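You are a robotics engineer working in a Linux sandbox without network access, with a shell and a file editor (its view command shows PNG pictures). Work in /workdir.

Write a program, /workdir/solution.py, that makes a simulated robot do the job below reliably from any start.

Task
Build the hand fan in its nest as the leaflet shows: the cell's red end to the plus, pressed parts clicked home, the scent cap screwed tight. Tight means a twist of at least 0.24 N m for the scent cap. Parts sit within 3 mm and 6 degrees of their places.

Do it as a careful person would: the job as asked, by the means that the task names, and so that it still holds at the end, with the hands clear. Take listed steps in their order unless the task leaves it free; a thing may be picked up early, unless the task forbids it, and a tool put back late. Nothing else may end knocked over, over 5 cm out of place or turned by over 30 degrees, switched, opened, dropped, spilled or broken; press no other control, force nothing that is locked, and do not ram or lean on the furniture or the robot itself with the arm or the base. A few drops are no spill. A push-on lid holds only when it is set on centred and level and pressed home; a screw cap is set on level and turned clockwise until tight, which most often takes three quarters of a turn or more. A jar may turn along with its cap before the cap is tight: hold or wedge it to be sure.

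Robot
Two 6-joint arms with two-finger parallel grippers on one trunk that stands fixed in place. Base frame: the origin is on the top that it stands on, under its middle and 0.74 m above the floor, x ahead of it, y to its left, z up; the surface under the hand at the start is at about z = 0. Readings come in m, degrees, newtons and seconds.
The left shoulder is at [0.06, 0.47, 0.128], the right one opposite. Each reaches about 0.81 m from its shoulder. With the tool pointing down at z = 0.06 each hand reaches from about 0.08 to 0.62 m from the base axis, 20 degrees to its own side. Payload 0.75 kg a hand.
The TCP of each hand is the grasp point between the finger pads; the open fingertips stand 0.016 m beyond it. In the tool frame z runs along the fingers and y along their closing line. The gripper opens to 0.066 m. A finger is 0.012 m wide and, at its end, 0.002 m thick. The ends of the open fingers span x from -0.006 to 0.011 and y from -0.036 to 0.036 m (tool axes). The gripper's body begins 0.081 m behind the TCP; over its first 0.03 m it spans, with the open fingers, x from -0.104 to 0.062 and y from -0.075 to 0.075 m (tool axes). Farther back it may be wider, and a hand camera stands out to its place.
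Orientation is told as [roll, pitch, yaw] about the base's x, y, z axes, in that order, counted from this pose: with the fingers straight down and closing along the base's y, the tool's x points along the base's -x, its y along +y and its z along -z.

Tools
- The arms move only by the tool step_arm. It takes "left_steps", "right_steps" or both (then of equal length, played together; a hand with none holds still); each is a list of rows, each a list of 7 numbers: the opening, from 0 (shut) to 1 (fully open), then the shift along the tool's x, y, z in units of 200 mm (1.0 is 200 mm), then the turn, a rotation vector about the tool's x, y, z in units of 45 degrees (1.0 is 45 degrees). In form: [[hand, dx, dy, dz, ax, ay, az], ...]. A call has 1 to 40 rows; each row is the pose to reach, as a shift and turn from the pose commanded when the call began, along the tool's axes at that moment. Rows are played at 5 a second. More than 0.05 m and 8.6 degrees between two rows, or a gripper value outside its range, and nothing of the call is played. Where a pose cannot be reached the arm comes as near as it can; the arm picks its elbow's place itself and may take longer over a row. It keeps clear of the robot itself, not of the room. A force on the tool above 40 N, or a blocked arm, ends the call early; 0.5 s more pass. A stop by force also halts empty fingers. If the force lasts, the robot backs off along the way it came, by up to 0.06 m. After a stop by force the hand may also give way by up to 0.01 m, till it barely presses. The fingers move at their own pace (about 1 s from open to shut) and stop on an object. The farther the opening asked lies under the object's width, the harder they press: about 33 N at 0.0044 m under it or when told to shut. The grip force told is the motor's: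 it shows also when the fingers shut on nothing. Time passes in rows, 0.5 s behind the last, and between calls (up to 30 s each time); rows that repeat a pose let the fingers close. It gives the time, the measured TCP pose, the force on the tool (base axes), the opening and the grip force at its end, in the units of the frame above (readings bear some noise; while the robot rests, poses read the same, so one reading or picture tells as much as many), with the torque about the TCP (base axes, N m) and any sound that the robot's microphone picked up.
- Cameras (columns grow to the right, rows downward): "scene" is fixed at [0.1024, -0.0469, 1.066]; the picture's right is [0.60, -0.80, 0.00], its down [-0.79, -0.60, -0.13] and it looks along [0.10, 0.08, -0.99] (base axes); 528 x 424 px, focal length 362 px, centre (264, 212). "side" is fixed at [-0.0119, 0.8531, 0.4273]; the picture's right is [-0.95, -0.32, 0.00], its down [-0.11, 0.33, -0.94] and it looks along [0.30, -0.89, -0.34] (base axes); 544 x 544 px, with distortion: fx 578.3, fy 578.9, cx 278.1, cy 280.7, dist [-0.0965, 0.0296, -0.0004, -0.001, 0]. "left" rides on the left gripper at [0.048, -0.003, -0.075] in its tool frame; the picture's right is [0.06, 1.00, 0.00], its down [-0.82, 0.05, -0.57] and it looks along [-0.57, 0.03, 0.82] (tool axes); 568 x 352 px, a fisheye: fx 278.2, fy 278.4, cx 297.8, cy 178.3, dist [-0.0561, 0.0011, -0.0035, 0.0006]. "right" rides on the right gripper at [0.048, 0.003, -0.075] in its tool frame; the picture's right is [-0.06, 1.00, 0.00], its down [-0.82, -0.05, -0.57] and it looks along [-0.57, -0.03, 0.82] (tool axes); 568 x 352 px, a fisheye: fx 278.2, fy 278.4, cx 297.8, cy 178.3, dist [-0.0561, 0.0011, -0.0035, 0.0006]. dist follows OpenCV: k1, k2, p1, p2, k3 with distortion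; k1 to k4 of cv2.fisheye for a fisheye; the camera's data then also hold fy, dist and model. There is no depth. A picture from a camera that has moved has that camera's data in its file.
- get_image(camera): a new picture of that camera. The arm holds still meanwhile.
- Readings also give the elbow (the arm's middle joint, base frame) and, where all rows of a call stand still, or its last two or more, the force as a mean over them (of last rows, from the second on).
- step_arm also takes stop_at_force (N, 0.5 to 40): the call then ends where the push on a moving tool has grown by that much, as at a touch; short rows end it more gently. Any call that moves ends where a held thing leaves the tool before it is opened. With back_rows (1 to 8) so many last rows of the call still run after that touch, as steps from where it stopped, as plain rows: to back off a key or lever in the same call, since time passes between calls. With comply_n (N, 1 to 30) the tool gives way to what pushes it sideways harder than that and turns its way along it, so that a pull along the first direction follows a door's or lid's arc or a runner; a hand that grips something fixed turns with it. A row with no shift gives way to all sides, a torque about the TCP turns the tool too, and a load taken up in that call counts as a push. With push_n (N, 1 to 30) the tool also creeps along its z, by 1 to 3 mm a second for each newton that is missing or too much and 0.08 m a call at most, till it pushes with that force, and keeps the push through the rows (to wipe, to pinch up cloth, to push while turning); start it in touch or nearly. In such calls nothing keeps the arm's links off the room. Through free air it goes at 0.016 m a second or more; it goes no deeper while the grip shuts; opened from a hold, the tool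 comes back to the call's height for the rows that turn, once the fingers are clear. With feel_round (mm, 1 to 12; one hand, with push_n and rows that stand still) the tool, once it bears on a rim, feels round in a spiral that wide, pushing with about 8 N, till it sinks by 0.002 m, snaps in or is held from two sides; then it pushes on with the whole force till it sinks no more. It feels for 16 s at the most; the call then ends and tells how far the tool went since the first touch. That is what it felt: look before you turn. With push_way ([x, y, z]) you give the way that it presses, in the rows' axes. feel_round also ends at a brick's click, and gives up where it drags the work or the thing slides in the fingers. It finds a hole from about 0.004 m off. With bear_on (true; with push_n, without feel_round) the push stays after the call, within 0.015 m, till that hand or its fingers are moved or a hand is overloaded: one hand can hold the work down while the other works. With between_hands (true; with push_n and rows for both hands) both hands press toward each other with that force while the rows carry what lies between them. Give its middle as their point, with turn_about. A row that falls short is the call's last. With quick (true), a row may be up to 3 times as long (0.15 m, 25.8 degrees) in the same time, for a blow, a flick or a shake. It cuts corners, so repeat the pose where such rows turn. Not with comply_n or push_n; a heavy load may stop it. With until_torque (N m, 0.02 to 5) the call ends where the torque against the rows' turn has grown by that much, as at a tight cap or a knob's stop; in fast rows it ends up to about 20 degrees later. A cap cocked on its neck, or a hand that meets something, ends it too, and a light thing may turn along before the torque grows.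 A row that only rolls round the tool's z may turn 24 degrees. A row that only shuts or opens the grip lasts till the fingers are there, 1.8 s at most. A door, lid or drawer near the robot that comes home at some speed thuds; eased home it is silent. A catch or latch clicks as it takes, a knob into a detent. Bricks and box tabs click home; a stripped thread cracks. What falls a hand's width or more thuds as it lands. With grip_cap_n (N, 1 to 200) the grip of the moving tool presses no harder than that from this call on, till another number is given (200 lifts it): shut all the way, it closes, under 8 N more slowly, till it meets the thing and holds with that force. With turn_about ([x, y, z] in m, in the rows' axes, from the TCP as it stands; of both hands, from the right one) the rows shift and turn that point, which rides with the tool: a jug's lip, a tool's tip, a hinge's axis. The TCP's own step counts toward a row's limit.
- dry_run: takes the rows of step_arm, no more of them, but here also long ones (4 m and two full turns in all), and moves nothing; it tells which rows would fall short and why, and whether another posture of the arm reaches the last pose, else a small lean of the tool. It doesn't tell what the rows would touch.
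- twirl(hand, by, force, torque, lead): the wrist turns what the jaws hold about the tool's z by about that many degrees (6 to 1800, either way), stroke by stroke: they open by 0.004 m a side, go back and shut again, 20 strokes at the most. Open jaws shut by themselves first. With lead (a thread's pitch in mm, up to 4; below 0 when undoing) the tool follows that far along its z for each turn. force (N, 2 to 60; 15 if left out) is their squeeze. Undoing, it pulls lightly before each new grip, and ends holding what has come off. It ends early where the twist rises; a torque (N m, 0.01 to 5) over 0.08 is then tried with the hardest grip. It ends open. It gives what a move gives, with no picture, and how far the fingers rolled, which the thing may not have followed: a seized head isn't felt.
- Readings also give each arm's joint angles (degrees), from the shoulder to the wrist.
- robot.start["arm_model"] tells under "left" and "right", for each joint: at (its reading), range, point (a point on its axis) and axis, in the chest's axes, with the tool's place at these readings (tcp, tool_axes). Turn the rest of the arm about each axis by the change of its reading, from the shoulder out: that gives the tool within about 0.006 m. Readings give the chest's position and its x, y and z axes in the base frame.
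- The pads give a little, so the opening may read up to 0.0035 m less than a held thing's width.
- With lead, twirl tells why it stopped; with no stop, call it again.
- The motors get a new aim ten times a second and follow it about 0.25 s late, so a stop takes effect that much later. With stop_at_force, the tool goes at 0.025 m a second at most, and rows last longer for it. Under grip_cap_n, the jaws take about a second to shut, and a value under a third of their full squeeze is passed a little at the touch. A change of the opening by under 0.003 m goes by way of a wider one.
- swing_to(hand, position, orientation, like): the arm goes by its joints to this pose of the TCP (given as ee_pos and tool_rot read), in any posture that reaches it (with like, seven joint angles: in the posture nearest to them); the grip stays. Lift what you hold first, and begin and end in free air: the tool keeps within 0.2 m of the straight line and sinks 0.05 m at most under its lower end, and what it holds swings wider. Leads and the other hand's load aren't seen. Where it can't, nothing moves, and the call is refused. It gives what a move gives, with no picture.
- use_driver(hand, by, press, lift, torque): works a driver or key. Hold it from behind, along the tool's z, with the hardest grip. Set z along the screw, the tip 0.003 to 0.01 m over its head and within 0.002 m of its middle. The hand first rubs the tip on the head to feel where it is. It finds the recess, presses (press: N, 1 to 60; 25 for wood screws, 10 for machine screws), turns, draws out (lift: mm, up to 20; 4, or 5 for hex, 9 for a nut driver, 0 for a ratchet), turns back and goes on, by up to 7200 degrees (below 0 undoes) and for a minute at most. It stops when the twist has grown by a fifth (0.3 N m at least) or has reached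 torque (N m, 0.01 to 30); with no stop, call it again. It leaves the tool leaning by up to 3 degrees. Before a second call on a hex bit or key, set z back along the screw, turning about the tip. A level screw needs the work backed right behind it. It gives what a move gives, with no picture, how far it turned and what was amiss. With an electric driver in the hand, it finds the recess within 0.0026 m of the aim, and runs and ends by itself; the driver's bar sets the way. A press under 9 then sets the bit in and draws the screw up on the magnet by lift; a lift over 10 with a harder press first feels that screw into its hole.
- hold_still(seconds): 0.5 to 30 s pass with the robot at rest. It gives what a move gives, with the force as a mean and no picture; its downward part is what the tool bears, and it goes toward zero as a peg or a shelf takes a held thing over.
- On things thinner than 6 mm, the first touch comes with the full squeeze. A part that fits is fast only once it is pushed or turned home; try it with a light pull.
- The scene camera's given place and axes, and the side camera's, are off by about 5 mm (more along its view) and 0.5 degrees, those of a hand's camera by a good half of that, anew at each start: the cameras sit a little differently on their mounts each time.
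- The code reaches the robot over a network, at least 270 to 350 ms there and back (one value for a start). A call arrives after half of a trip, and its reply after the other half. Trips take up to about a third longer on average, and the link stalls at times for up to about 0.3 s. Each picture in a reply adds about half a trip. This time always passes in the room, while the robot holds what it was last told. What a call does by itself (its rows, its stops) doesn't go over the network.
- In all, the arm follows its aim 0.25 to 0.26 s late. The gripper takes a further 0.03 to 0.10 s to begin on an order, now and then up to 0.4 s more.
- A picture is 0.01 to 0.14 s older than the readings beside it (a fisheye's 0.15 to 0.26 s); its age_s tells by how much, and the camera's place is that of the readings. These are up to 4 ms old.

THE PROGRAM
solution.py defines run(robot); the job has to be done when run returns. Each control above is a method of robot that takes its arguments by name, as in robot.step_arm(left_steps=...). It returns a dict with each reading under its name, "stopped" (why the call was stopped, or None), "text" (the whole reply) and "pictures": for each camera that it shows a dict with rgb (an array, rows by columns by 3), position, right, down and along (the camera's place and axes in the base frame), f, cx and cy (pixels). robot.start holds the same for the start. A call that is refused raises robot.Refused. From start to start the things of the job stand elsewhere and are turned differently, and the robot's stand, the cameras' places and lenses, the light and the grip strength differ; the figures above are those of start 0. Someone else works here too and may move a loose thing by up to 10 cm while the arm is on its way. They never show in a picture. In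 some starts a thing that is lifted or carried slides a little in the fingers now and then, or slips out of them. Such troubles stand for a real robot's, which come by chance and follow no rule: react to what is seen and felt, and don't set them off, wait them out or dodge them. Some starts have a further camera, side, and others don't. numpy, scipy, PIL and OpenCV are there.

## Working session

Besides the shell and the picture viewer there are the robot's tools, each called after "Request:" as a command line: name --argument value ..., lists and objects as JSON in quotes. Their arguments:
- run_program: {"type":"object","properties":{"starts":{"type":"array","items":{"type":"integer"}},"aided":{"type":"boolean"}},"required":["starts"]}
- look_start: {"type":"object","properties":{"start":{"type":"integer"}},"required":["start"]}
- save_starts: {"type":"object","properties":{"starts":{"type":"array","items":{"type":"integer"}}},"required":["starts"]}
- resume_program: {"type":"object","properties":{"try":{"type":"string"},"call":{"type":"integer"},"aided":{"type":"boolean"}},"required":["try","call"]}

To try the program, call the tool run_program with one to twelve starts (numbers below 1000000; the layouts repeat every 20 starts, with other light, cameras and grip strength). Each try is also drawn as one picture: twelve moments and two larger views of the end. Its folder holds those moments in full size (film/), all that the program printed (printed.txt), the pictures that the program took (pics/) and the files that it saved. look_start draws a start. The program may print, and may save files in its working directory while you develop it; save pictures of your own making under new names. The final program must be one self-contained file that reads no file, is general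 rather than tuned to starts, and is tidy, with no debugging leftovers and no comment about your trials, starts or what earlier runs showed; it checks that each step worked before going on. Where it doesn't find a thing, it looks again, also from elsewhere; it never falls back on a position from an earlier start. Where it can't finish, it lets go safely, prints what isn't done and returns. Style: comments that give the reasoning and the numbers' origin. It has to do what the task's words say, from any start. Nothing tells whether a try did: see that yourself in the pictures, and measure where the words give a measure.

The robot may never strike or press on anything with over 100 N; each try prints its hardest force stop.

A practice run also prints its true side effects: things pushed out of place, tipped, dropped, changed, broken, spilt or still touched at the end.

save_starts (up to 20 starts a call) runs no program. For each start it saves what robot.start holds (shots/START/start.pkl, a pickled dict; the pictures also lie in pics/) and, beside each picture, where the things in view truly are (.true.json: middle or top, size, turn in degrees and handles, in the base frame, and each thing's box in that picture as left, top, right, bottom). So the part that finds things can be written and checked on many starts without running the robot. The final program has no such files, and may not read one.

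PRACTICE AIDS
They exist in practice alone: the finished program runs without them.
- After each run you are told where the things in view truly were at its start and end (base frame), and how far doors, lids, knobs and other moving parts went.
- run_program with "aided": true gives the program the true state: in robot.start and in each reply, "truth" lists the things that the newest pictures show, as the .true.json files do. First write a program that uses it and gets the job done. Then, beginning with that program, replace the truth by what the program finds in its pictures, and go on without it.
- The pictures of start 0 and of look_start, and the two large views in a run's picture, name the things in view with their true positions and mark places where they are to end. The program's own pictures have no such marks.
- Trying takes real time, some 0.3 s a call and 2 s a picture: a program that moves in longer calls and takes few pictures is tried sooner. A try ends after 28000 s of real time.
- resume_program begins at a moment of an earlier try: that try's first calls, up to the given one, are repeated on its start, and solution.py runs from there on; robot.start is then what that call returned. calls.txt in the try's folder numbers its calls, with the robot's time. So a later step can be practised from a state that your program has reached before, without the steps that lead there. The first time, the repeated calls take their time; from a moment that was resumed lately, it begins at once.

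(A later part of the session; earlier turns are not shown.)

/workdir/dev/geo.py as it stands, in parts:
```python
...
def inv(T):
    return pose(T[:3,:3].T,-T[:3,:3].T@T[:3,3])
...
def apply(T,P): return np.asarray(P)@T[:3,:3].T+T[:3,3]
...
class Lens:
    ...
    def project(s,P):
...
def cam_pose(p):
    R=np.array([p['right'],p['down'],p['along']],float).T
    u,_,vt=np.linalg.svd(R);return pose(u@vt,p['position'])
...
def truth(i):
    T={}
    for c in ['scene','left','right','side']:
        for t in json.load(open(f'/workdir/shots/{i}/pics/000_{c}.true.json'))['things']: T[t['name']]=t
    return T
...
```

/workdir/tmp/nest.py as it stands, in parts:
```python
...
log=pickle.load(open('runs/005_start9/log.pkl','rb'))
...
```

```bash
cd /workdir; cat dev/edge.py; cat dev/arm0.py; cat dev/exp.py; cat tmp/mont.py
```

```text
from geo import *
from scipy.optimize import least_squares
def prep(rgb): return cv2.GaussianBlur(np.asarray(rgb,np.float32),(0,0),0.6)
def measure(img,uv,nrm,tan,reach,minsl=2.5):
    """strongest colour edge near uv along nrm; returns offset, strength"""
    s=np.arange(-reach-1,reach+1.01,0.5)
    prof=0
    for k in (-1.2,0,1.2):
        p=(uv[:,None]+nrm[:,None]*s[None,:,None]+k*tan[:,None]).astype(np.float32)
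        prof=prof+cv2.remap(img,p[...,0],p[...,1],cv2.INTER_LINEAR,borderMode=cv2.BORDER_REPLICATE)/3
    g=np.linalg.norm(prof[:,2:]-prof[:,:-2],axis=2)/np.sqrt(3);s=s[1:-1]
    peak=(g[:,1:-1]>=g[:,2:])&(g[:,1:-1]>g[:,:-2])
    sc=np.where(peak,np.sqrt(g[:,1:-1])*np.exp(-0.5*(s[1:-1]/(0.7*reach))**2),0)
    j=sc.argmax(1)+1;i=np.arange(len(uv))
    a,b,c=g[i,j-1],g[i,j],g[i,j+1]
    off=s[j]+0.25*(a-c)/np.minimum(a-2*b+c,-1e-6)
    ok=(sc.max(1)>0)&(b>minsl)
    return np.where(ok,off,0),np.where(ok,b,0)
def line(a,b,n,t0=0.04,t1=0.96):
    a=np.array(a,float);b=np.array(b,float);t=np.linspace(t0,t1,n)[:,None]
    return a+(b-a)*t,np.tile((b-a)/np.linalg.norm(b-a),(n,1))
def circle(c,r,n,a0=0,a1=2*np.pi):
    a=np.linspace(a0,a1,n,endpoint=False)+(a1-a0)/n/2
    u=np.stack([np.cos(a),np.sin(a),0*a],1)
    return np.array(c)+r*u,np.stack([-u[:,1],u[:,0],0*a],1)
def cat(L): return np.vstack([l[0] for l in L]),np.vstack([l[1] for l in L])
def proj_edges(lens,P,D):
    uv=lens.project(P);t=lens.project(P+1e-4*D)-uv;t/=np.linalg.norm(t,axis=1,keepdims=True)+1e-12
    return uv,t,np.stack([-t[:,1],t[:,0]],1)
def inview(lens,uv,shape):
    return (uv[:,0]>3)&(uv[:,1]>3)&(uv[:,0]<shape[1]-4)&(uv[:,1]<shape[0]-4)&(np.hypot(uv[:,0]-284,uv[:,1]-176)<262)
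def draw(rgb,pts,box=None,s=3,gam=0.7):
    x0,y0,x1,y1=box or (0,0,rgb.shape[1],rgb.shape[0])
    o=cv2.resize((255*(rgb[y0:y1,x0:x1,::-1]/255.)**gam).astype(np.uint8),None,fx=s,fy=s,interpolation=cv2.INTER_CUBIC)
    for uv,col in pts:
        for u,v in uv: cv2.circle(o,(int(round(((u-x0+.5)*s-.5)*8)),int(round(((v-y0+.5)*s-.5)*8))),8,col,-1,cv2.LINE_AA,3)
    return o

class BA:
    """params: name->array; views: objects with .keys, .img, .lens, .pts(params)->(P_cam,D_cam), optional .vis(params)"""
    def __init__(s): s.p={};s.mu={};s.sg={};s.views=[];s.extra=[]
    def add(s,name,v,sg,mu=None):
        s.p[name]=np.atleast_1d(np.array(v,float));s.mu[name]=s.p[name].copy() if mu is None else np.atleast_1d(np.array(mu,float));s.sg[name]=np.broadcast_to(np.array(sg,float),s.p[name].shape).copy()
    def run(s,reaches,minsl=3,fixed=(),inner=2,verbose=True,px=0.5):
        names=[n for n in s.p if n not in fixed and not any(n.startswith(f[:-1]) for f in fixed if f.endswith('*'))];idx={};k=0
        for n in names: idx[n]=np.arange(k,k+len(s.p[n]));k+=len(s.p[n])
        for reach in reaches:
            for v in s.views:
                P,D=v.pts(s.p);uv,t,n=proj_edges(v.lens,P,D)
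                ok=inview(v.lens,uv,v.img.shape)&(P[:,2]>0.01)
                if hasattr(v,'vis'): ok&=v.vis(s.p,uv)
                off,st=(v.measure if hasattr(v,'measure') else measure)(v.img,uv,n,t,reach,minsl)
                v.m=uv+n*off[:,None];v.n=n;v.ok=ok&(st>0);v.seen=ok;v.st=st
            for _ in range(inner):
                H=np.zeros((k,k));g=np.zeros(k);allr=[]
                for v in s.views:
                    if not v.ok.any(): continue
                    f=lambda:((v.lens.project(v.pts(s.p)[0][v.ok])-v.m[v.ok])*v.n[v.ok]).sum(1)
                    r=f();J=[];ii=[]
                    for n in v.keys:
                        if n not in idx: continue
                        for j in range(len(s.p[n])):
                            if s.sg[n][j]<1e-8: continue
                            s.p[n][j]+=1e-6;J.append((f()-r)/1e-6);s.p[n][j]-=1e-6;ii.append(idx[n][j])
                    allr.append(r);v.r=r
                    if not J: continue
                    J=np.array(J).T;c=max(0.4,reach/5);w=np.minimum(1,v.st[v.ok]/12)/(1+(r/c)**2)/max(px,c)**2
                    H[np.ix_(ii,ii)]+=J.T@(J*w[:,None]);g[ii]+=J.T@(w*r)
                for keys,fn in s.extra:
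                    r=fn(s.p);J=[];ii=[]
                    for n in keys:
                        if n not in idx: continue
                        for j in range(len(s.p[n])):
                            s.p[n][j]+=1e-6;J.append((fn(s.p)-r)/1e-6);s.p[n][j]-=1e-6;ii.append(idx[n][j])
                    if J: J=np.array(J).T;H[np.ix_(ii,ii)]+=J.T@J;g[ii]+=J.T@r
                for n in names:
                    w=1/np.maximum(s.sg[n],1e-9)**2;H[idx[n],idx[n]]+=w;g[idx[n]]+=w*(s.p[n]-s.mu[n])
                d=-np.linalg.solve(H,g)
                for n in names: s.p[n]+=d[idx[n]]
            s.H=H;s.idx=idx
            if verbose: a=np.abs(np.concatenate(allr));print('reach',reach,'n',len(a),'med',np.median(a).round(3),'in',(a<0.7).mean().round(2))
    def sd(s,n): return np.sqrt(np.diag(np.linalg.inv(s.H))[s.idx[n]])
def mount(h):
    s=1 if h=='left' else -1
    return pose(rotv(np.radians([-28.1,-26.4,83.65] if s>0 else [-26.8,-28.5,90.2])),[0.0476,-0.003*s,-0.0755])
def mounted(h,e):
    M=mount(h);return pose(rotv(e[3:])@M[:3,:3],M[:3,3]+e[:3])

FA,FB,FD,FA2,FE=np.array([[8.7,-.15,16],[-1.1,-.15,16],[-21.6,5.55,-40],[8.7,1.85,16],[14.85,15.3,-15]])*1e-3
def finger_edges(w):
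    P,T=cat([line(FA,FB,10,.15,.85),line(FB,FD,30,0.04,0.95),line(FA2,FE,20,0.05,0.9)])
    m=np.array([1,-1,1]);P=P+[0,w/2,0]
    return np.vstack([P,P*m]),np.vstack([T,T*m])
def finger_mask(lens,M,w,shape,grow=3):
    mask=np.zeros(shape[:2],np.uint8)
    out=np.array([FA,FB,FD,[-.032,.008,-.066],[-.03,.05,-.075],[.02,.09,-.075],[.028,.034,-.052],[.027,.029,-.047],[.019,.024,-.036],FA2,FA])
    P=np.vstack([line(a,b,8,0,1)[0] for a,b in zip(out[:-1],out[1:])])+[0,w/2,0]
    for m in (1,-1):
        uv=lens.project(apply(inv(M),P*[1,m,1]));cv2.fillPoly(mask,[np.round(uv).astype(np.int32)],1)
    return cv2.dilate(mask,np.ones((2*grow+1,)*2,np.uint8))>0
def look_up(mask,uv):
    return mask[np.clip(np.round(uv[:,1]).astype(int),0,mask.shape[0]-1),np.clip(np.round(uv[:,0]).astype(int),0,mask.shape[1]-1)]
def fit_mount(pics,h):
    ba=BA();ba.add('m',np.zeros(6),[.003]*3+[.004]*3)
    class V:
        def __init__(s,pic,w): s.img=prep(pic['rgb']);s.lens=Lens(pic);s.w=w;s.keys=['m']
        def pts(s,p):
            P,T=finger_edges(s.w);C=inv(mounted(h,p['m']));return apply(C,P),T@C[:3,:3].T
    ba.views=[V(*p) for p in pics];v=ba.views[0]
    im=v.img;dark=((im.max(2)<95)&(im.max(2)-im.min(2)<14)).astype(np.float32);dark=cv2.GaussianBlur(dark,(0,0),1.5)
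    P,T=finger_edges(v.w);M=mount(h);g=np.arange(-9,9.1,1)*1e-3
    G=np.stack(np.meshgrid(g,g,g),-1).reshape(-1,3)
    Pc=(P-M[:3,3])@M[:3,:3];uv,t,n=proj_edges(v.lens,Pc,T@M[:3,:3]);sg=np.r_[np.ones(40),-np.ones(20)];sg=np.r_[sg,-sg][:,None]
    U=v.lens.project(Pc[None]-(G@M[:3,:3])[:,None])
    f=lambda U:cv2.remap(dark,U[...,0].astype(np.float32),U[...,1].astype(np.float32),cv2.INTER_LINEAR)
    sc=(f(U+2*n*sg)-f(U-2*n*sg)).mean(1)
    if sc.max()<-sc.min(): sc=-sc
    ba.p['m'][:3]=G[sc.argmax()];ba.run((4,3,2,2),minsl=4,verbose=False)
    return mounted(h,ba.p['m'])
def hidden(P,eye,solids,start=0.0008):
    """solids: ('b',x0,x1,y0,y1,z0,z1) / ('t',cx,cy,r0,r1,z0,z1)"""
    d=eye-P;d/=np.linalg.norm(d,axis=1,keepdims=True)
    s=start+np.r_[np.arange(0,0.012,0.0007),np.arange(0.012,0.09,0.0015)]
    Q=P[:,None]+d[:,None]*s[None,:,None];x,y,z=Q[...,0],Q[...,1],Q[...,2];h=np.zeros(len(P),bool);e=0.0002
    for k,a,b,c,d_,z0,z1 in solids:
        if k=='b': m=(x>a+e)&(x<b-e)&(y>c+e)&(y<d_-e)
        else: r=np.hypot(x-a,y-b);m=(r>c+(e if c else -1))&(r<d_-e)
        h|=(m&(z>z0)&(z<z1-e)).any(1)
    return h
def green(img):
    return np.clip(((img[...,1]-img[...,0])/(img[...,1]+10)-0.15)/0.15,0,1)
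class Arm:
    def __init__(s,robot,h):
        s.robot=robot;s.h=h;s.ch=Chain(robot.start['arm_model'][h],np.array([0,0,0.128]));s.grip=1.;s.read(robot.start)
    def read(s,r):
        s.r=r;s.T=tool_pose(r,s.h);s.q=s.ch.ik(s.T,np.radians(np.array(r[s.h+'_joint angles'])[s.ch.J]));s.F=np.array(r[s.h+'_force']);s.w=r[s.h+'_width']
    def swing(s,p,o):
        s.read(s.robot.swing_to(hand=s.h,position=[float(x) for x in p],orientation=[float(x) for x in o]))
        s.cmd=pose(Rot.from_euler('xyz',o,degrees=True).as_matrix()@DOWN,p);s.qc=s.ch.ik(s.cmd,s.q)
    def play(s,Q,**kw):
        rows=[]
        for q in Q:
            e=untwist(inv(s.cmd)@s.ch.fk(q));rows.append([s.grip]+(e[:3]/0.2).tolist()+(e[3:]/(np.pi/4)).tolist())
        r=s.robot.step_arm(**{s.h+'_steps':rows},**kw);s.read(r);s.qc=np.array(Q[-1]);s.cmd=s.ch.fk(s.qc)
        if r['stopped']: print('STOP',r['stopped'])
        return r
def run(robot):
    np.set_printoptions(suppress=True,linewidth=160)
    a=Arm(robot,'right');log=[]
    robot.swing_to(hand='left',position=[0.2,0.3,0.25],orientation=[0,0,0])
    def rec(tag): log.append((tag,a.qc.copy(),a.q.copy(),a.F.copy(),np.array(a.r['right_torque']),a.r['time'],np.array(a.r['right_joint angles'])))
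    for p,o in (([0.3,-0.06,0.09],[0,0,0]),([0.2,-0.27,0.07],[0,0,40])):
        a.swing(p,o);q0=a.qc.copy()
        seq=[0,2,1.75,1.5,1.25,1,.75,.5,.25,0,-.25,-.5,-1,-.75,-.5,-.25,0,.25,.5,.75,1,1.25,1.35,1.45]
        for d in seq:
            a.play([q0+np.radians(d)*np.array([1,-1,1,1,1,1])]);rec('tri')
        for t in (1,2,5):
            a.read(robot.hold_still(seconds=t));rec('hold')
    a.grip=0
    a.swing([0.2,-0.27,0.04],[0,0,40]);a.play([a.qc]*5)
    for z in np.arange(0.035,-0.03,-0.004):
        G=a.cmd.copy();G[2,3]=z
        r=a.play([a.ch.ik(G,a.qc)]*2);rec('press')
        if r['stopped']: print(r['text']);break
    G=a.cmd.copy();G[2,3]+=0.045;a.play([a.ch.ik(G,a.qc)]*2)
    a.swing([0.2,-0.27,0.1],[0,0,40])
    pickle.dump(log,open('log.pkl','wb'))
import cv2,numpy as np,sys,glob
# usage: mont.py out cols scale flip files...
out,cols,sc,flip=sys.argv[1],int(sys.argv[2]),float(sys.argv[3]),int(sys.argv[4])
ims=[]
for f in sys.argv[5:]:
    im=cv2.imread(f)
    if flip: im=np.ascontiguousarray(im[::-1,::-1])
    im=cv2.resize(im,None,fx=sc,fy=sc,interpolation=cv2.INTER_CUBIC if sc>1 else cv2.INTER_AREA)
    cv2.putText(im,f.split('/')[-1][:-4],(3,14),0,0.5,(0,255,255),1)
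    ims.append(im)
h=max(i.shape[0] for i in ims);w=max(i.shape[1] for i in ims)
ims=[cv2.copyMakeBorder(i,0,h-i.shape[0],0,w-i.shape[1],0) for i in ims]
while len(ims)%cols: ims.append(np.zeros_like(ims[0]))
cv2.imwrite(out,np.vstack([np.hstack(ims[i:i+cols]) for i in range(0,len(ims),cols)]))
```

```bash
cd /workdir; cat tmp/nest.py; ls runs/004_start0/pics | head -80; python3 -c "
import pickle
L=pickle.load(open('runs/004_start0/log.pkl','rb'))
for i,e in enumerate(L): print(i,e['name'],e['hand'],e['cmd'])
"; cat shots/0/pics/000_scene.true.json | head -c 3000
```

```text
import sys;sys.path.insert(0,'dev')
from edge import *
np.set_printoptions(suppress=True,linewidth=160)
log=pickle.load(open('runs/005_start9/log.pkl','rb'))
MT={h:fit_mount([(l['pic'],l['read'][h+'_width']) for l in log[6:14] if l['hand']==h],h) for h in('left','right')}
NP=dict(x0=-153,x1=50,w=52.5,h=8,ro=43,ri=37,rz=16,sx0=-127,sx1=-107,so=28,si=22,sz=34,sb=24)
def nest(x):
    g=dict(zip(NP,x));x0,x1,w,h=g['x0'],g['x1'],g['w'],g['h']
    c=[(x0,-w),(x1,-w),(x1,w),(x0,w)];E=[]
    for i in range(4):
        a,b=c[i],c[(i+1)%4];E.append(line(a+(h,),b+(h,),40 if i%2==0 else 24))
    E+=[circle((0,0,g['rz']),g['ro'],60),circle((0,0,g['rz']),g['ri'],60)]
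    S=[('b',x0,x1,-w,w,0,h),('t',0,0,g['ri'],g['ro'],h,g['rz'])]
    for m in (1,-1):
        E+=[line((g['sx0'],m*g['so'],g['sz']),(g['sx1'],m*g['so'],g['sz']),8,.1,.9)]
        S+=[('b',g['sx0'],g['sx1'],*sorted((m*g['si'],m*g['so'])),h,g['sz'])]
    for xx in (g['sx0'],g['sx1']): E.append(line((xx,-g['si'],g['sb']),(xx,g['si'],g['sb']),14,.1,.9))
    S+=[('b',g['sx0'],g['sx1'],-g['si'],g['si'],h,g['sb'])]
    return cat(E)+(S,)
ba=BA();ba.add('nest',np.array(list(NP.values()))*1e-3,0.002);N=flat(0.305,-0.06,0)
class V:
    def __init__(s,l,k):
        s.l=l;s.h=l['hand'];s.rgb=l['pic']['rgb'];s.img=prep(s.rgb);s.lens=Lens(l['pic']);s.k=k;s.keys=['nest',k];s.T=tool_pose(l['read'],s.h)
        s.mask=finger_mask(s.lens,MT[s.h],l['read'][s.h+'_width'],s.rgb.shape);ba.add(k,np.zeros(6),[.01]*3+[.06]*3)
    def tool(s,p): e=p[s.k];return pose(rotv(e[3:])@s.T[:3,:3],s.T[:3,3]+e[:3])
    def pts(s,p):
        P,D,_=nest(p['nest']);C=inv(s.tool(p)@MT[s.h])@N;return apply(C,P),D@C[:3,:3].T
    def vis(s,p,uv):
        P,D,S=nest(p['nest']);return ~look_up(s.mask,uv)&~hidden(P,(inv(N)@s.tool(p)@MT[s.h])[:3,3],S)
for i,l in enumerate(log):
    if l['name']=='nest': ba.views.append(V(l,f'v{i}'))
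for v in ba.views:
    gr=cv2.GaussianBlur(green(v.img),(0,0),2);gr[v.mask]=np.nan
    P,D,_=nest(ba.p['nest']);P=P[:128:2];D=D[:128:2];O=np.stack([D[:,1],-D[:,0],0*D[:,0]],1);best=(-1,)
    g=np.arange(-30,30.1,2)*1e-3;G=np.stack(np.meshgrid(g,g,[-.01,0,.01]),-1).reshape(-1,3)
    for yaw in np.radians(np.arange(-8,8.1,2)):
        T=pose(rotv([0,0,yaw])@v.T[:3,:3],v.T[:3,3]);C=inv(T@MT[v.h])
        def f(Q):
            U=v.lens.project(apply(C,apply(N,Q)[None]-G[:,None])).astype(np.float32);return cv2.remap(gr,U[...,0],U[...,1],cv2.INTER_LINEAR,borderValue=np.nan)
        sc=np.nansum(f(P+0.004*O)-f(P-0.003*O),1)
        if sc.max()>best[0]: best=(sc.max(),np.r_[G[sc.argmax()],0,0,yaw])
    ba.p[v.k]=best[1]
ba.run((12,10,8,6,5),fixed=['nest'],minsl=6)
ba.run((5,4,3,3,2,2))
print(dict(zip(NP,(ba.p['nest']*1000).round(2).tolist())))
for v in ba.views: e=ba.p[v.k];print(v.k,v.h,(e[:3]*1000).round(1),np.degrees(e[3:]).round(1),v.ok.sum(),np.median(np.abs(v.r)).round(2),np.array(v.l['read'][v.h+'_joint angles'])[[0,1,3,4,5,6]])
pickle.dump((MT,ba.p),open('tmp/nest9.pkl','wb'))
def dr(v):
    rgb=v.rgb.copy();rgb[v.mask]=rgb[v.mask]//2+np.array([0,0,60],np.uint8)
    return draw(rgb,[(v.lens.project(v.pts(ba.p)[0])[v.seen],(0,0,255))],(100,0,500,352),1.5,1)
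cv2.imwrite('tmp/a.png',np.vstack([np.hstack([dr(ba.views[i]) for i in p]) for p in ((0,5,8),(20,25,30))]))
000_left.json
000_left.png
000_right.json
000_right.png
000_scene.json
000_scene.png
000_side.json
000_side.png
005_left.json
005_left.png
008_left.json
008_left.png
012_left.json
012_left.png
015_left.json
015_left.png
020_left.json
020_left.png
024_left.json
024_left.png
028_left.json
028_left.png
032_left.json
032_left.png
037_left.json
037_left.png
040_left.json
040_left.png
044_left.json
044_left.png
048_left.json
048_left.png
053_left.json
053_left.png
056_left.json
056_left.png
060_left.json
060_left.png
064_left.json
064_left.png
069_left.json
069_left.png
072_left.json
072_left.png
076_left.json
076_left.png
080_left.json
080_left.png
085_left.json
085_left.png
088_left.json
088_left.png
093_left.json
093_left.png
101_left.json
101_left.png
105_left.json
105_left.png
109_left.json
109_left.png
114_left.json
114_left.png
120_right.json
120_right.png
124_right.json
124_right.png
127_right.json
127_right.png
131_right.json
131_right.png
135_right.json
135_right.png
139_right.json
139_right.png
142_right.json
142_right.png
146_right.json
146_right.png
150_right.json
150_right.png
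0 front shell left (array([0.235, 0.301, 0.075]), [0, 0, 0])
1 front shell left (array([0.235, 0.301, 0.075]), [0, 0, -70])
2 front shell left (array([0.25951186, 0.301     , 0.06956585]), [0, 25, 0])
3 front shell left (array([0.21924408, 0.31977717, 0.06956585]), [0, -25, -50])
4 motor left (array([0.423, 0.172, 0.06 ]), [0, 0, 0])
5 motor left (array([0.423, 0.172, 0.06 ]), [0, 0, -70])
6 motor left (array([0.44244044, 0.172     , 0.05569016]), [0, 25, 0])
7 motor left (array([0.41050393, 0.18689224, 0.05569016]), [0, -25, -50])
8 five-blade impeller left (array([0.372, 0.265, 0.06 ]), [0, 0, 0])
9 five-blade impeller left (array([0.372, 0.265, 0.06 ]), [0, 0, -70])
10 five-blade impeller left (array([0.39397615, 0.265     , 0.055128  ]), [0, 25, 0])
11 five-blade impeller left (array([0.357874  , 0.28183471, 0.055128  ]), [0, -25, -50])
12 short cell left (array([0.322, 0.146, 0.06 ]), [0, 0, 0])
13 short cell left (array([0.322, 0.146, 0.06 ]), [0, 0, -70])
14 short cell left (array([0.34355353, 0.146     , 0.0552217 ]), [0, 25, 0])
15 short cell left (array([0.30814566, 0.16251096, 0.0552217 ]), [0, -25, -50])
16 speed board left (array([0.262, 0.021, 0.06 ]), [0, 0, 0])
17 speed board left (array([0.262, 0.021, 0.06 ]), [0, 0, -70])
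18 speed board left (array([0.28144044, 0.021     , 0.05569016]), [0, 25, 0])
19 speed board left (array([0.24950393, 0.03589224, 0.05569016]), [0, -25, -50])
20 nest left (array([0.37, 0.  , 0.06]), [0, 0, 0])
21 nest left (array([0.37, 0.  , 0.06]), [0, 0, -70])
22 nest left (array([0.35641731, 0.01618722, 0.05531539]), [0, -25, -50])
23 nest2 left (array([0.42641731, 0.01618722, 0.05531539]), [0, -25, -50])
24 nest3 left (array([0.33, 0.  , 0.06]), [0, 0, 0])
25 nest3 left (array([0.33, 0.  , 0.06]), [0, 0, -70])
26 nest3 left (array([0.31641731, 0.01618722, 0.05531539]), [0, -25, -50])
27 power key right (array([ 0.28 , -0.139,  0.06 ]), [0, 0, 0])
28 power key right (array([ 0.28 , -0.139,  0.06 ]), [0, 0, 70])
29 power key right (array([ 0.30282139, -0.139     ,  0.05494062]), [0, 25, 0])
30 power key right (array([ 0.2653307 , -0.1564822 ,  0.05494062]), [0, -25, 50])
31 scent pad right (array([ 0.358, -0.074,  0.06 ]), [0, 0, 0])
32 scent pad right (array([ 0.358, -0.074,  0.06 ]), [0, 0, 70])
33 scent pad right (array([ 0.381244  , -0.074     ,  0.05484693]), [0, 25, 0])
34 scent pad right (array([ 0.34305904, -0.09180594,  0.05484693]), [0, -25, 50])
35 handle cover right (array([ 0.468, -0.125,  0.06 ]), [0, 0, 0])
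36 handle cover right (array([ 0.468, -0.125,  0.06 ]), [0, 0, 70])
37 handle cover right (array([ 0.45441731, -0.14118722,  0.05531539]), [0, -25, 50])
38 speed wheel right (array([ 0.232, -0.316,  0.06 ]), [0, 0, 0])
39 speed wheel right (array([ 0.232, -0.316,  0.06 ]), [0, 0, 70])
40 speed wheel right (array([ 0.25482139, -0.316     ,  0.05494062]), [0, 25, 0])
41 speed wheel right (array([ 0.2173307 , -0.3334822 ,  0.05494062]), [0, -25, 50])
42 back grille right (array([ 0.473, -0.227,  0.06 ]), [0, 0, 0])
43 back grille right (array([ 0.473, -0.227,  0.06 ]), [0, 0, 70])
44 back grille right (array([ 0.49201782, -0.227     ,  0.05578385]), [0, 25, 0])
45 back grille right (array([ 0.46077558, -0.2415685 ,  0.05578385]), [0, -25, 50])
46 scent cap right (array([ 0.316, -0.191,  0.06 ]), [0, 0, 0])
47 scent cap right (array([ 0.316, -0.191,  0.06 ]), [0, 0, 70])
48 scent cap right (array([ 0.33839877, -0.191     ,  0.05503431]), [0, 25, 0])
49 scent cap right (array([ 0.30160235, -0.20815845,  0.05503431]), [0, -25, 50])
50 short cell rest right (array([ 0.37 , -0.125,  0.06 ]), [0, 0, 0])
51 short cell rest right (array([ 0.37 , -0.125,  0.06 ]), [0, 0, 70])
52 short cell rest right (array([ 0.39366662, -0.125     ,  0.05475324]), [0, 25, 0])
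53 short cell rest right (array([ 0.35478739, -0.14312968,  0.05475324]), [0, -25, 50])
54 nest right (array([0.37, 0.  , 0.06]), [0, 0, 0])
55 nest right (array([0.37, 0.  , 0.06]), [0, 0, 70])
56 nest right (array([ 0.35641731, -0.01618722,  0.05531539]), [0, -25, 50])
{"time_s": 0.0, "things": [{"name": "front shell", "centre": [0.235, 0.301, 0.017], "size": [0.07, 0.175, 0.034], "yaw": -147.0, "tilt": 0, "foot_top_z": [0.0, 0.034], "box": [168, 145, 229, 171]}, {"name": "power key", "centre": [0.28, -0.139, 0.006], "size": [0.015, 0.015, 0.013], "yaw": 158.0, "tilt": 0, "foot_top_z": [0.0, 0.013]}, {"name": "speed board", "centre": [0.262, 0.021, 0.014], "size": [0.03, 0.028, 0.027], "yaw": 163.0, "tilt": 0, "foot_top_z": [0.0, 0.027], "box": [273, 200, 286, 213]}, {"name": "scent pad", "centre": [0.358, -0.074, 0.005], "size": [0.017, 0.017, 0.01], "yaw": -142.0, "tilt": 0, "foot_top_z": [0.0, 0.01]}, {"name": "motor", "centre": [0.423, 0.172, 0.014], "size": [0.024, 0.024, 0.027], "yaw": -49.0, "tilt": 0, "foot_top_z": [0.0, 0.027]}, {"name": "five-blade impeller", "centre": [0.372, 0.265, 0.008], "size": [0.057, 0.057, 0.016], "yaw": 64.0, "tilt": 0, "foot_top_z": [0.0, 0.016], "box": [230, 132, 243, 139]}, {"name": "short cell", "centre": [0.322, 0.146, 0.009], "size": [0.018, 0.05, 0.018], "yaw": -118.0, "tilt": 0, "foot_top_z": [0.0, 0.018], "box": [249, 159, 267, 171]}, {"name": "handle cover", "centre": [0.468, -0.125, 0.01], "size": [0.042, 0.102, 0.019], "yaw": -81.0, "tilt": 0, "foot_top_z": [0.0, 0.019], "box": [350, 162, 375, 197]}, {"name": "speed wheel", "centre": [0.232, -0.316, 0.006], "size": [0.018, 0.018, 0.011], "yaw": -128.0, "tilt": 0, "foot_top_z": [0.0, 0.011], "box": [364, 281, 371, 288]}, {"name": "back grille", "centre": [0.473, -0.227, 0.015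], "size": [0.07, 0.07, 0.029], "yaw": -76.0, "tilt": 0, "foot_top_z": [0.0, 0.029]}, {"name": "scent cap", "centre": [0.316, -0.191, 0.007], "size": [0.03, 0.03, 0.013], "yaw": 106.0, "tilt": 0, "foot_top_z": [0.0, 0.013], "box": [343, 230, 354, 240]}, {"name": "short cell rest", "centre": [0.37, -0.125, 0.004], "size": [0.042, 0.04, 0.008], "yaw": 0.0, "tilt": 0, "foot_top_z": [0.0, 0.008], "box": [331, 205, 348, 216]}, {"name": "three-blade propeller", "centre": [0.434, -0.419, 0.01], "size": [0.109, 0.104, 0.02], "yaw": -70.0, "tilt": 0, "foot_top_z": [0.0, 0.02], "box": [417, 232, 456, 269]}, {"name": "hand fan leaflet", "centre": [0.639, -0.01, 0.133], "size": [0.42, 0.193, 0.265], "yaw": -90.0, "tilt": 0, "foot_top_z": [0.0, 0.265], "box": [290, 5, 479, 170]}, {"name": "speed knob", "centre": [0.33, -0.45, 0.007], "size": [0.022, 0.022, 0.014], "yaw": -90.0, "tilt": 0, "foot_top_z": [0.0, 0.014], "box": [424, 282, 431, 290]}, {"name": "battery lid", "centre": [0.325, -0.535, 0.009], "size": [0.08, 0.059, 0.019], "yaw": -88.0, "tilt": 0, "foot_top_z": [0.0, 0.019], "box": [432, 289, 469, 323]}]}
```

View /workdir/start0/pics/000_scene.png

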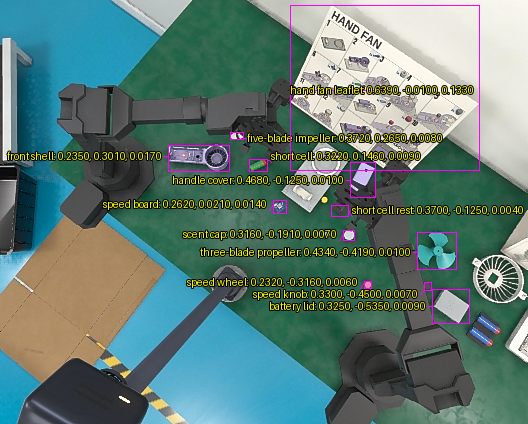

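```bash
cd /workdir; cat > tmp/crop.py <<'E'
import sys;sys.path.insert(0,'dev')
from edge import *
log=pickle.load(open('runs/004_start0/log.pkl','rb'))
ids=[int(a) for a in sys.argv[3:]];half=int(sys.argv[1]);s=float(sys.argv[2]);tr=truth(0)
ims=[]
for i in ids:
    l=log[i];p=l['pic'];L=Lens(p);c=np.array(tr[l['name']]['centre']);uv=L.project(apply(inv(cam_pose(p)),c))
    M=np.array([[s,0,-s*(uv[0]-half)],[0,s,-s*(uv[1]-half)]])
    ims.append(cv2.warpAffine((255*(p['rgb'][...,::-1]/255.)**.8).astype(np.uint8),M,(int(2*half*s),)*2,flags=cv2.INTER_CUBIC))
while len(ims)%2: ims.append(ims[0]*0)
cv2.imwrite('tmp/a.png',np.vstack([np.hstack(ims[i:i+2]) for i in range(0,len(ims),2)]))
E
python3 tmp/crop.py 170 2.3 0 1 2 3
```

```text
(no output)
```

View /workdir/tmp/a.png

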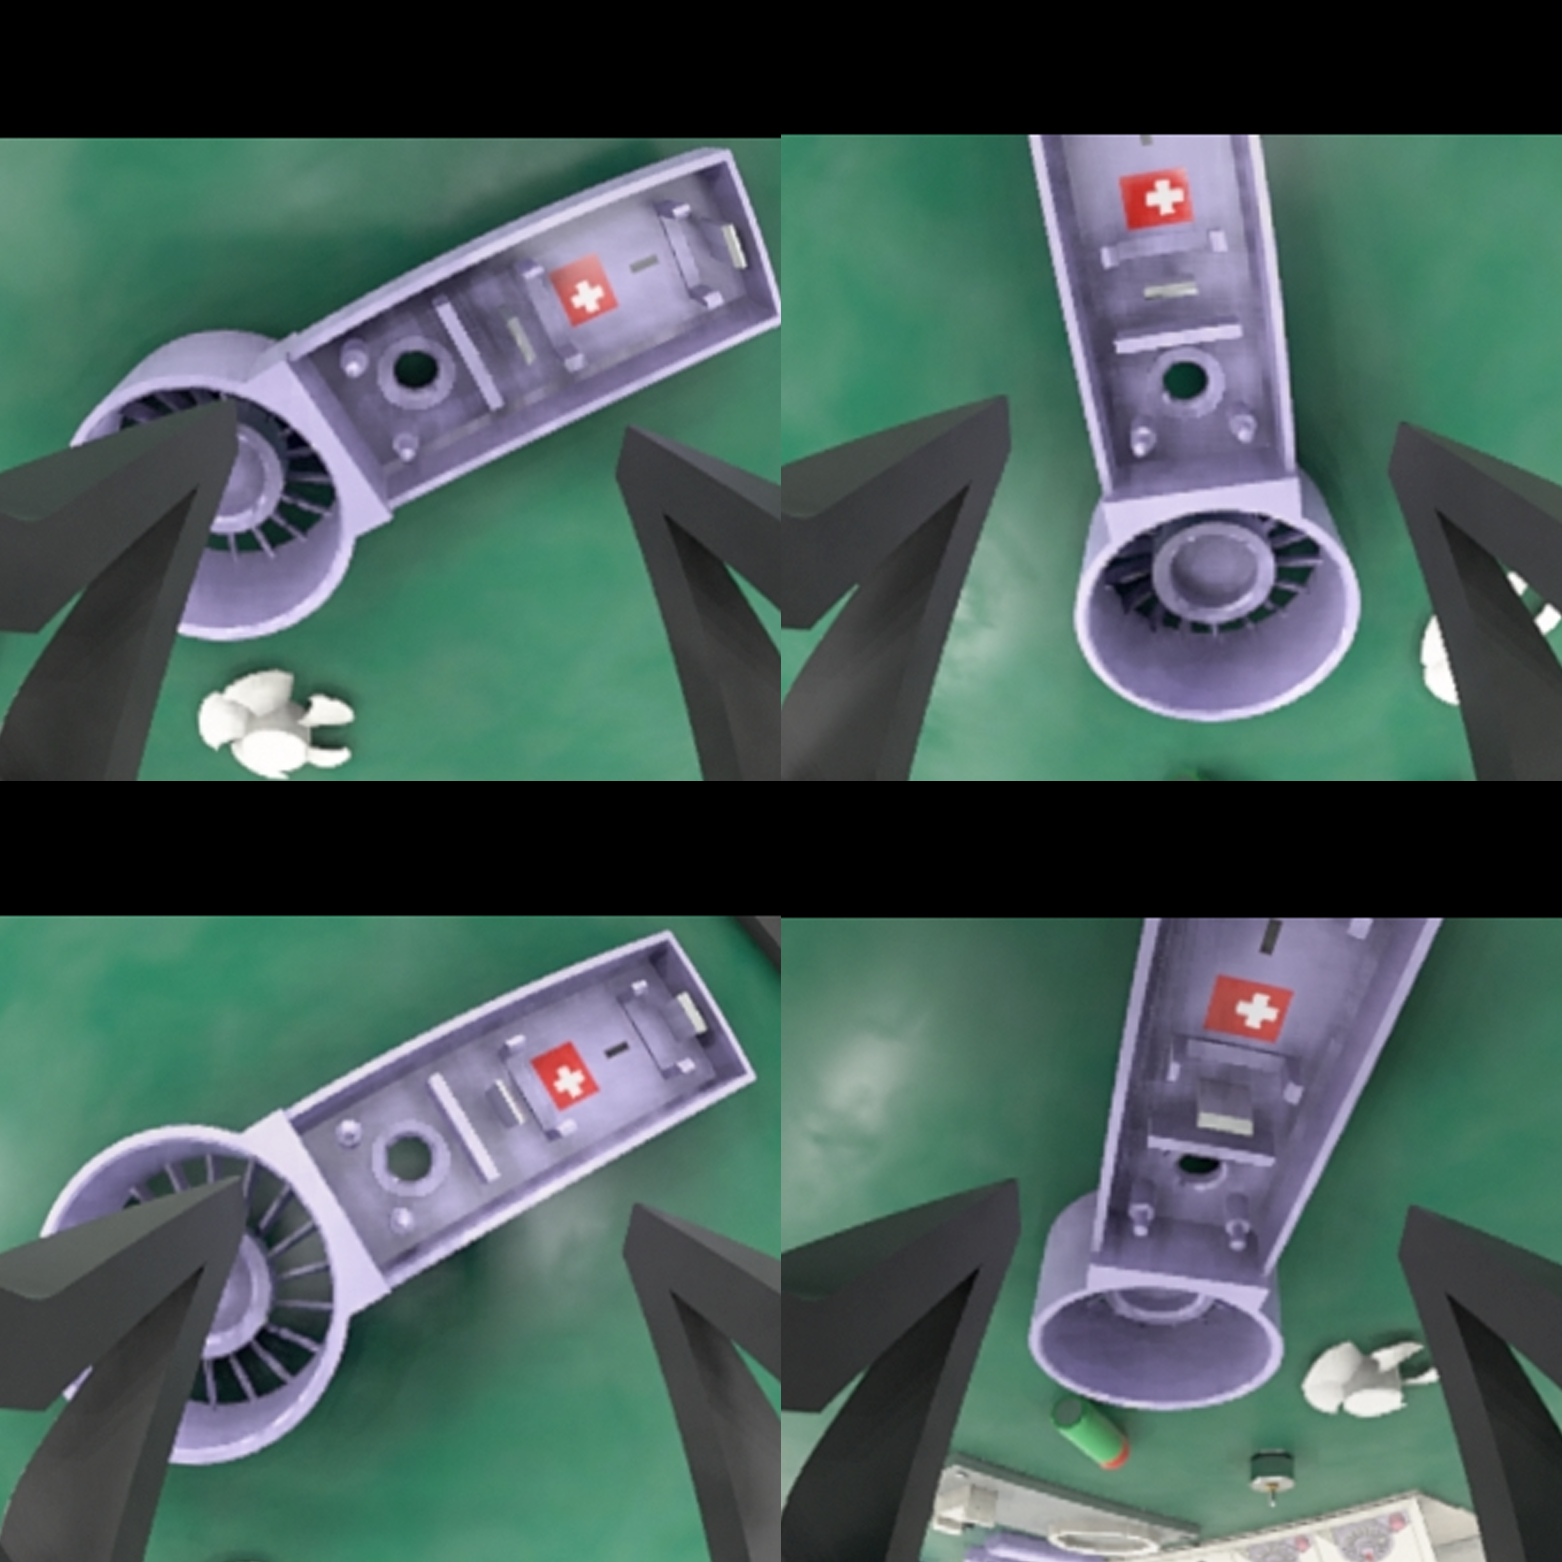

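```bash
cd /workdir; sed -i 's/while len(ims)%2.*/C=int(__import__("os").environ.get("C",2))\nwhile len(ims)%C: ims.append(ims[0]*0)/; s/ims\[i:i+2\]) for i in range(0,len(ims),2)/ims[i:i+C]) for i in range(0,len(ims),C)/' tmp/crop.py; C=4 python3 tmp/crop.py 60 3.3 4 5 6 7 8 9 10 11 16 17 18 19 27 28 29 30; cp tmp/a.png tmp/b.png;  C=4 python3 tmp/crop.py 70 2.8 12 13 14 15 38 39 40 41 42 43 44 45 46 47 48 49
```

```text
(no output)
```

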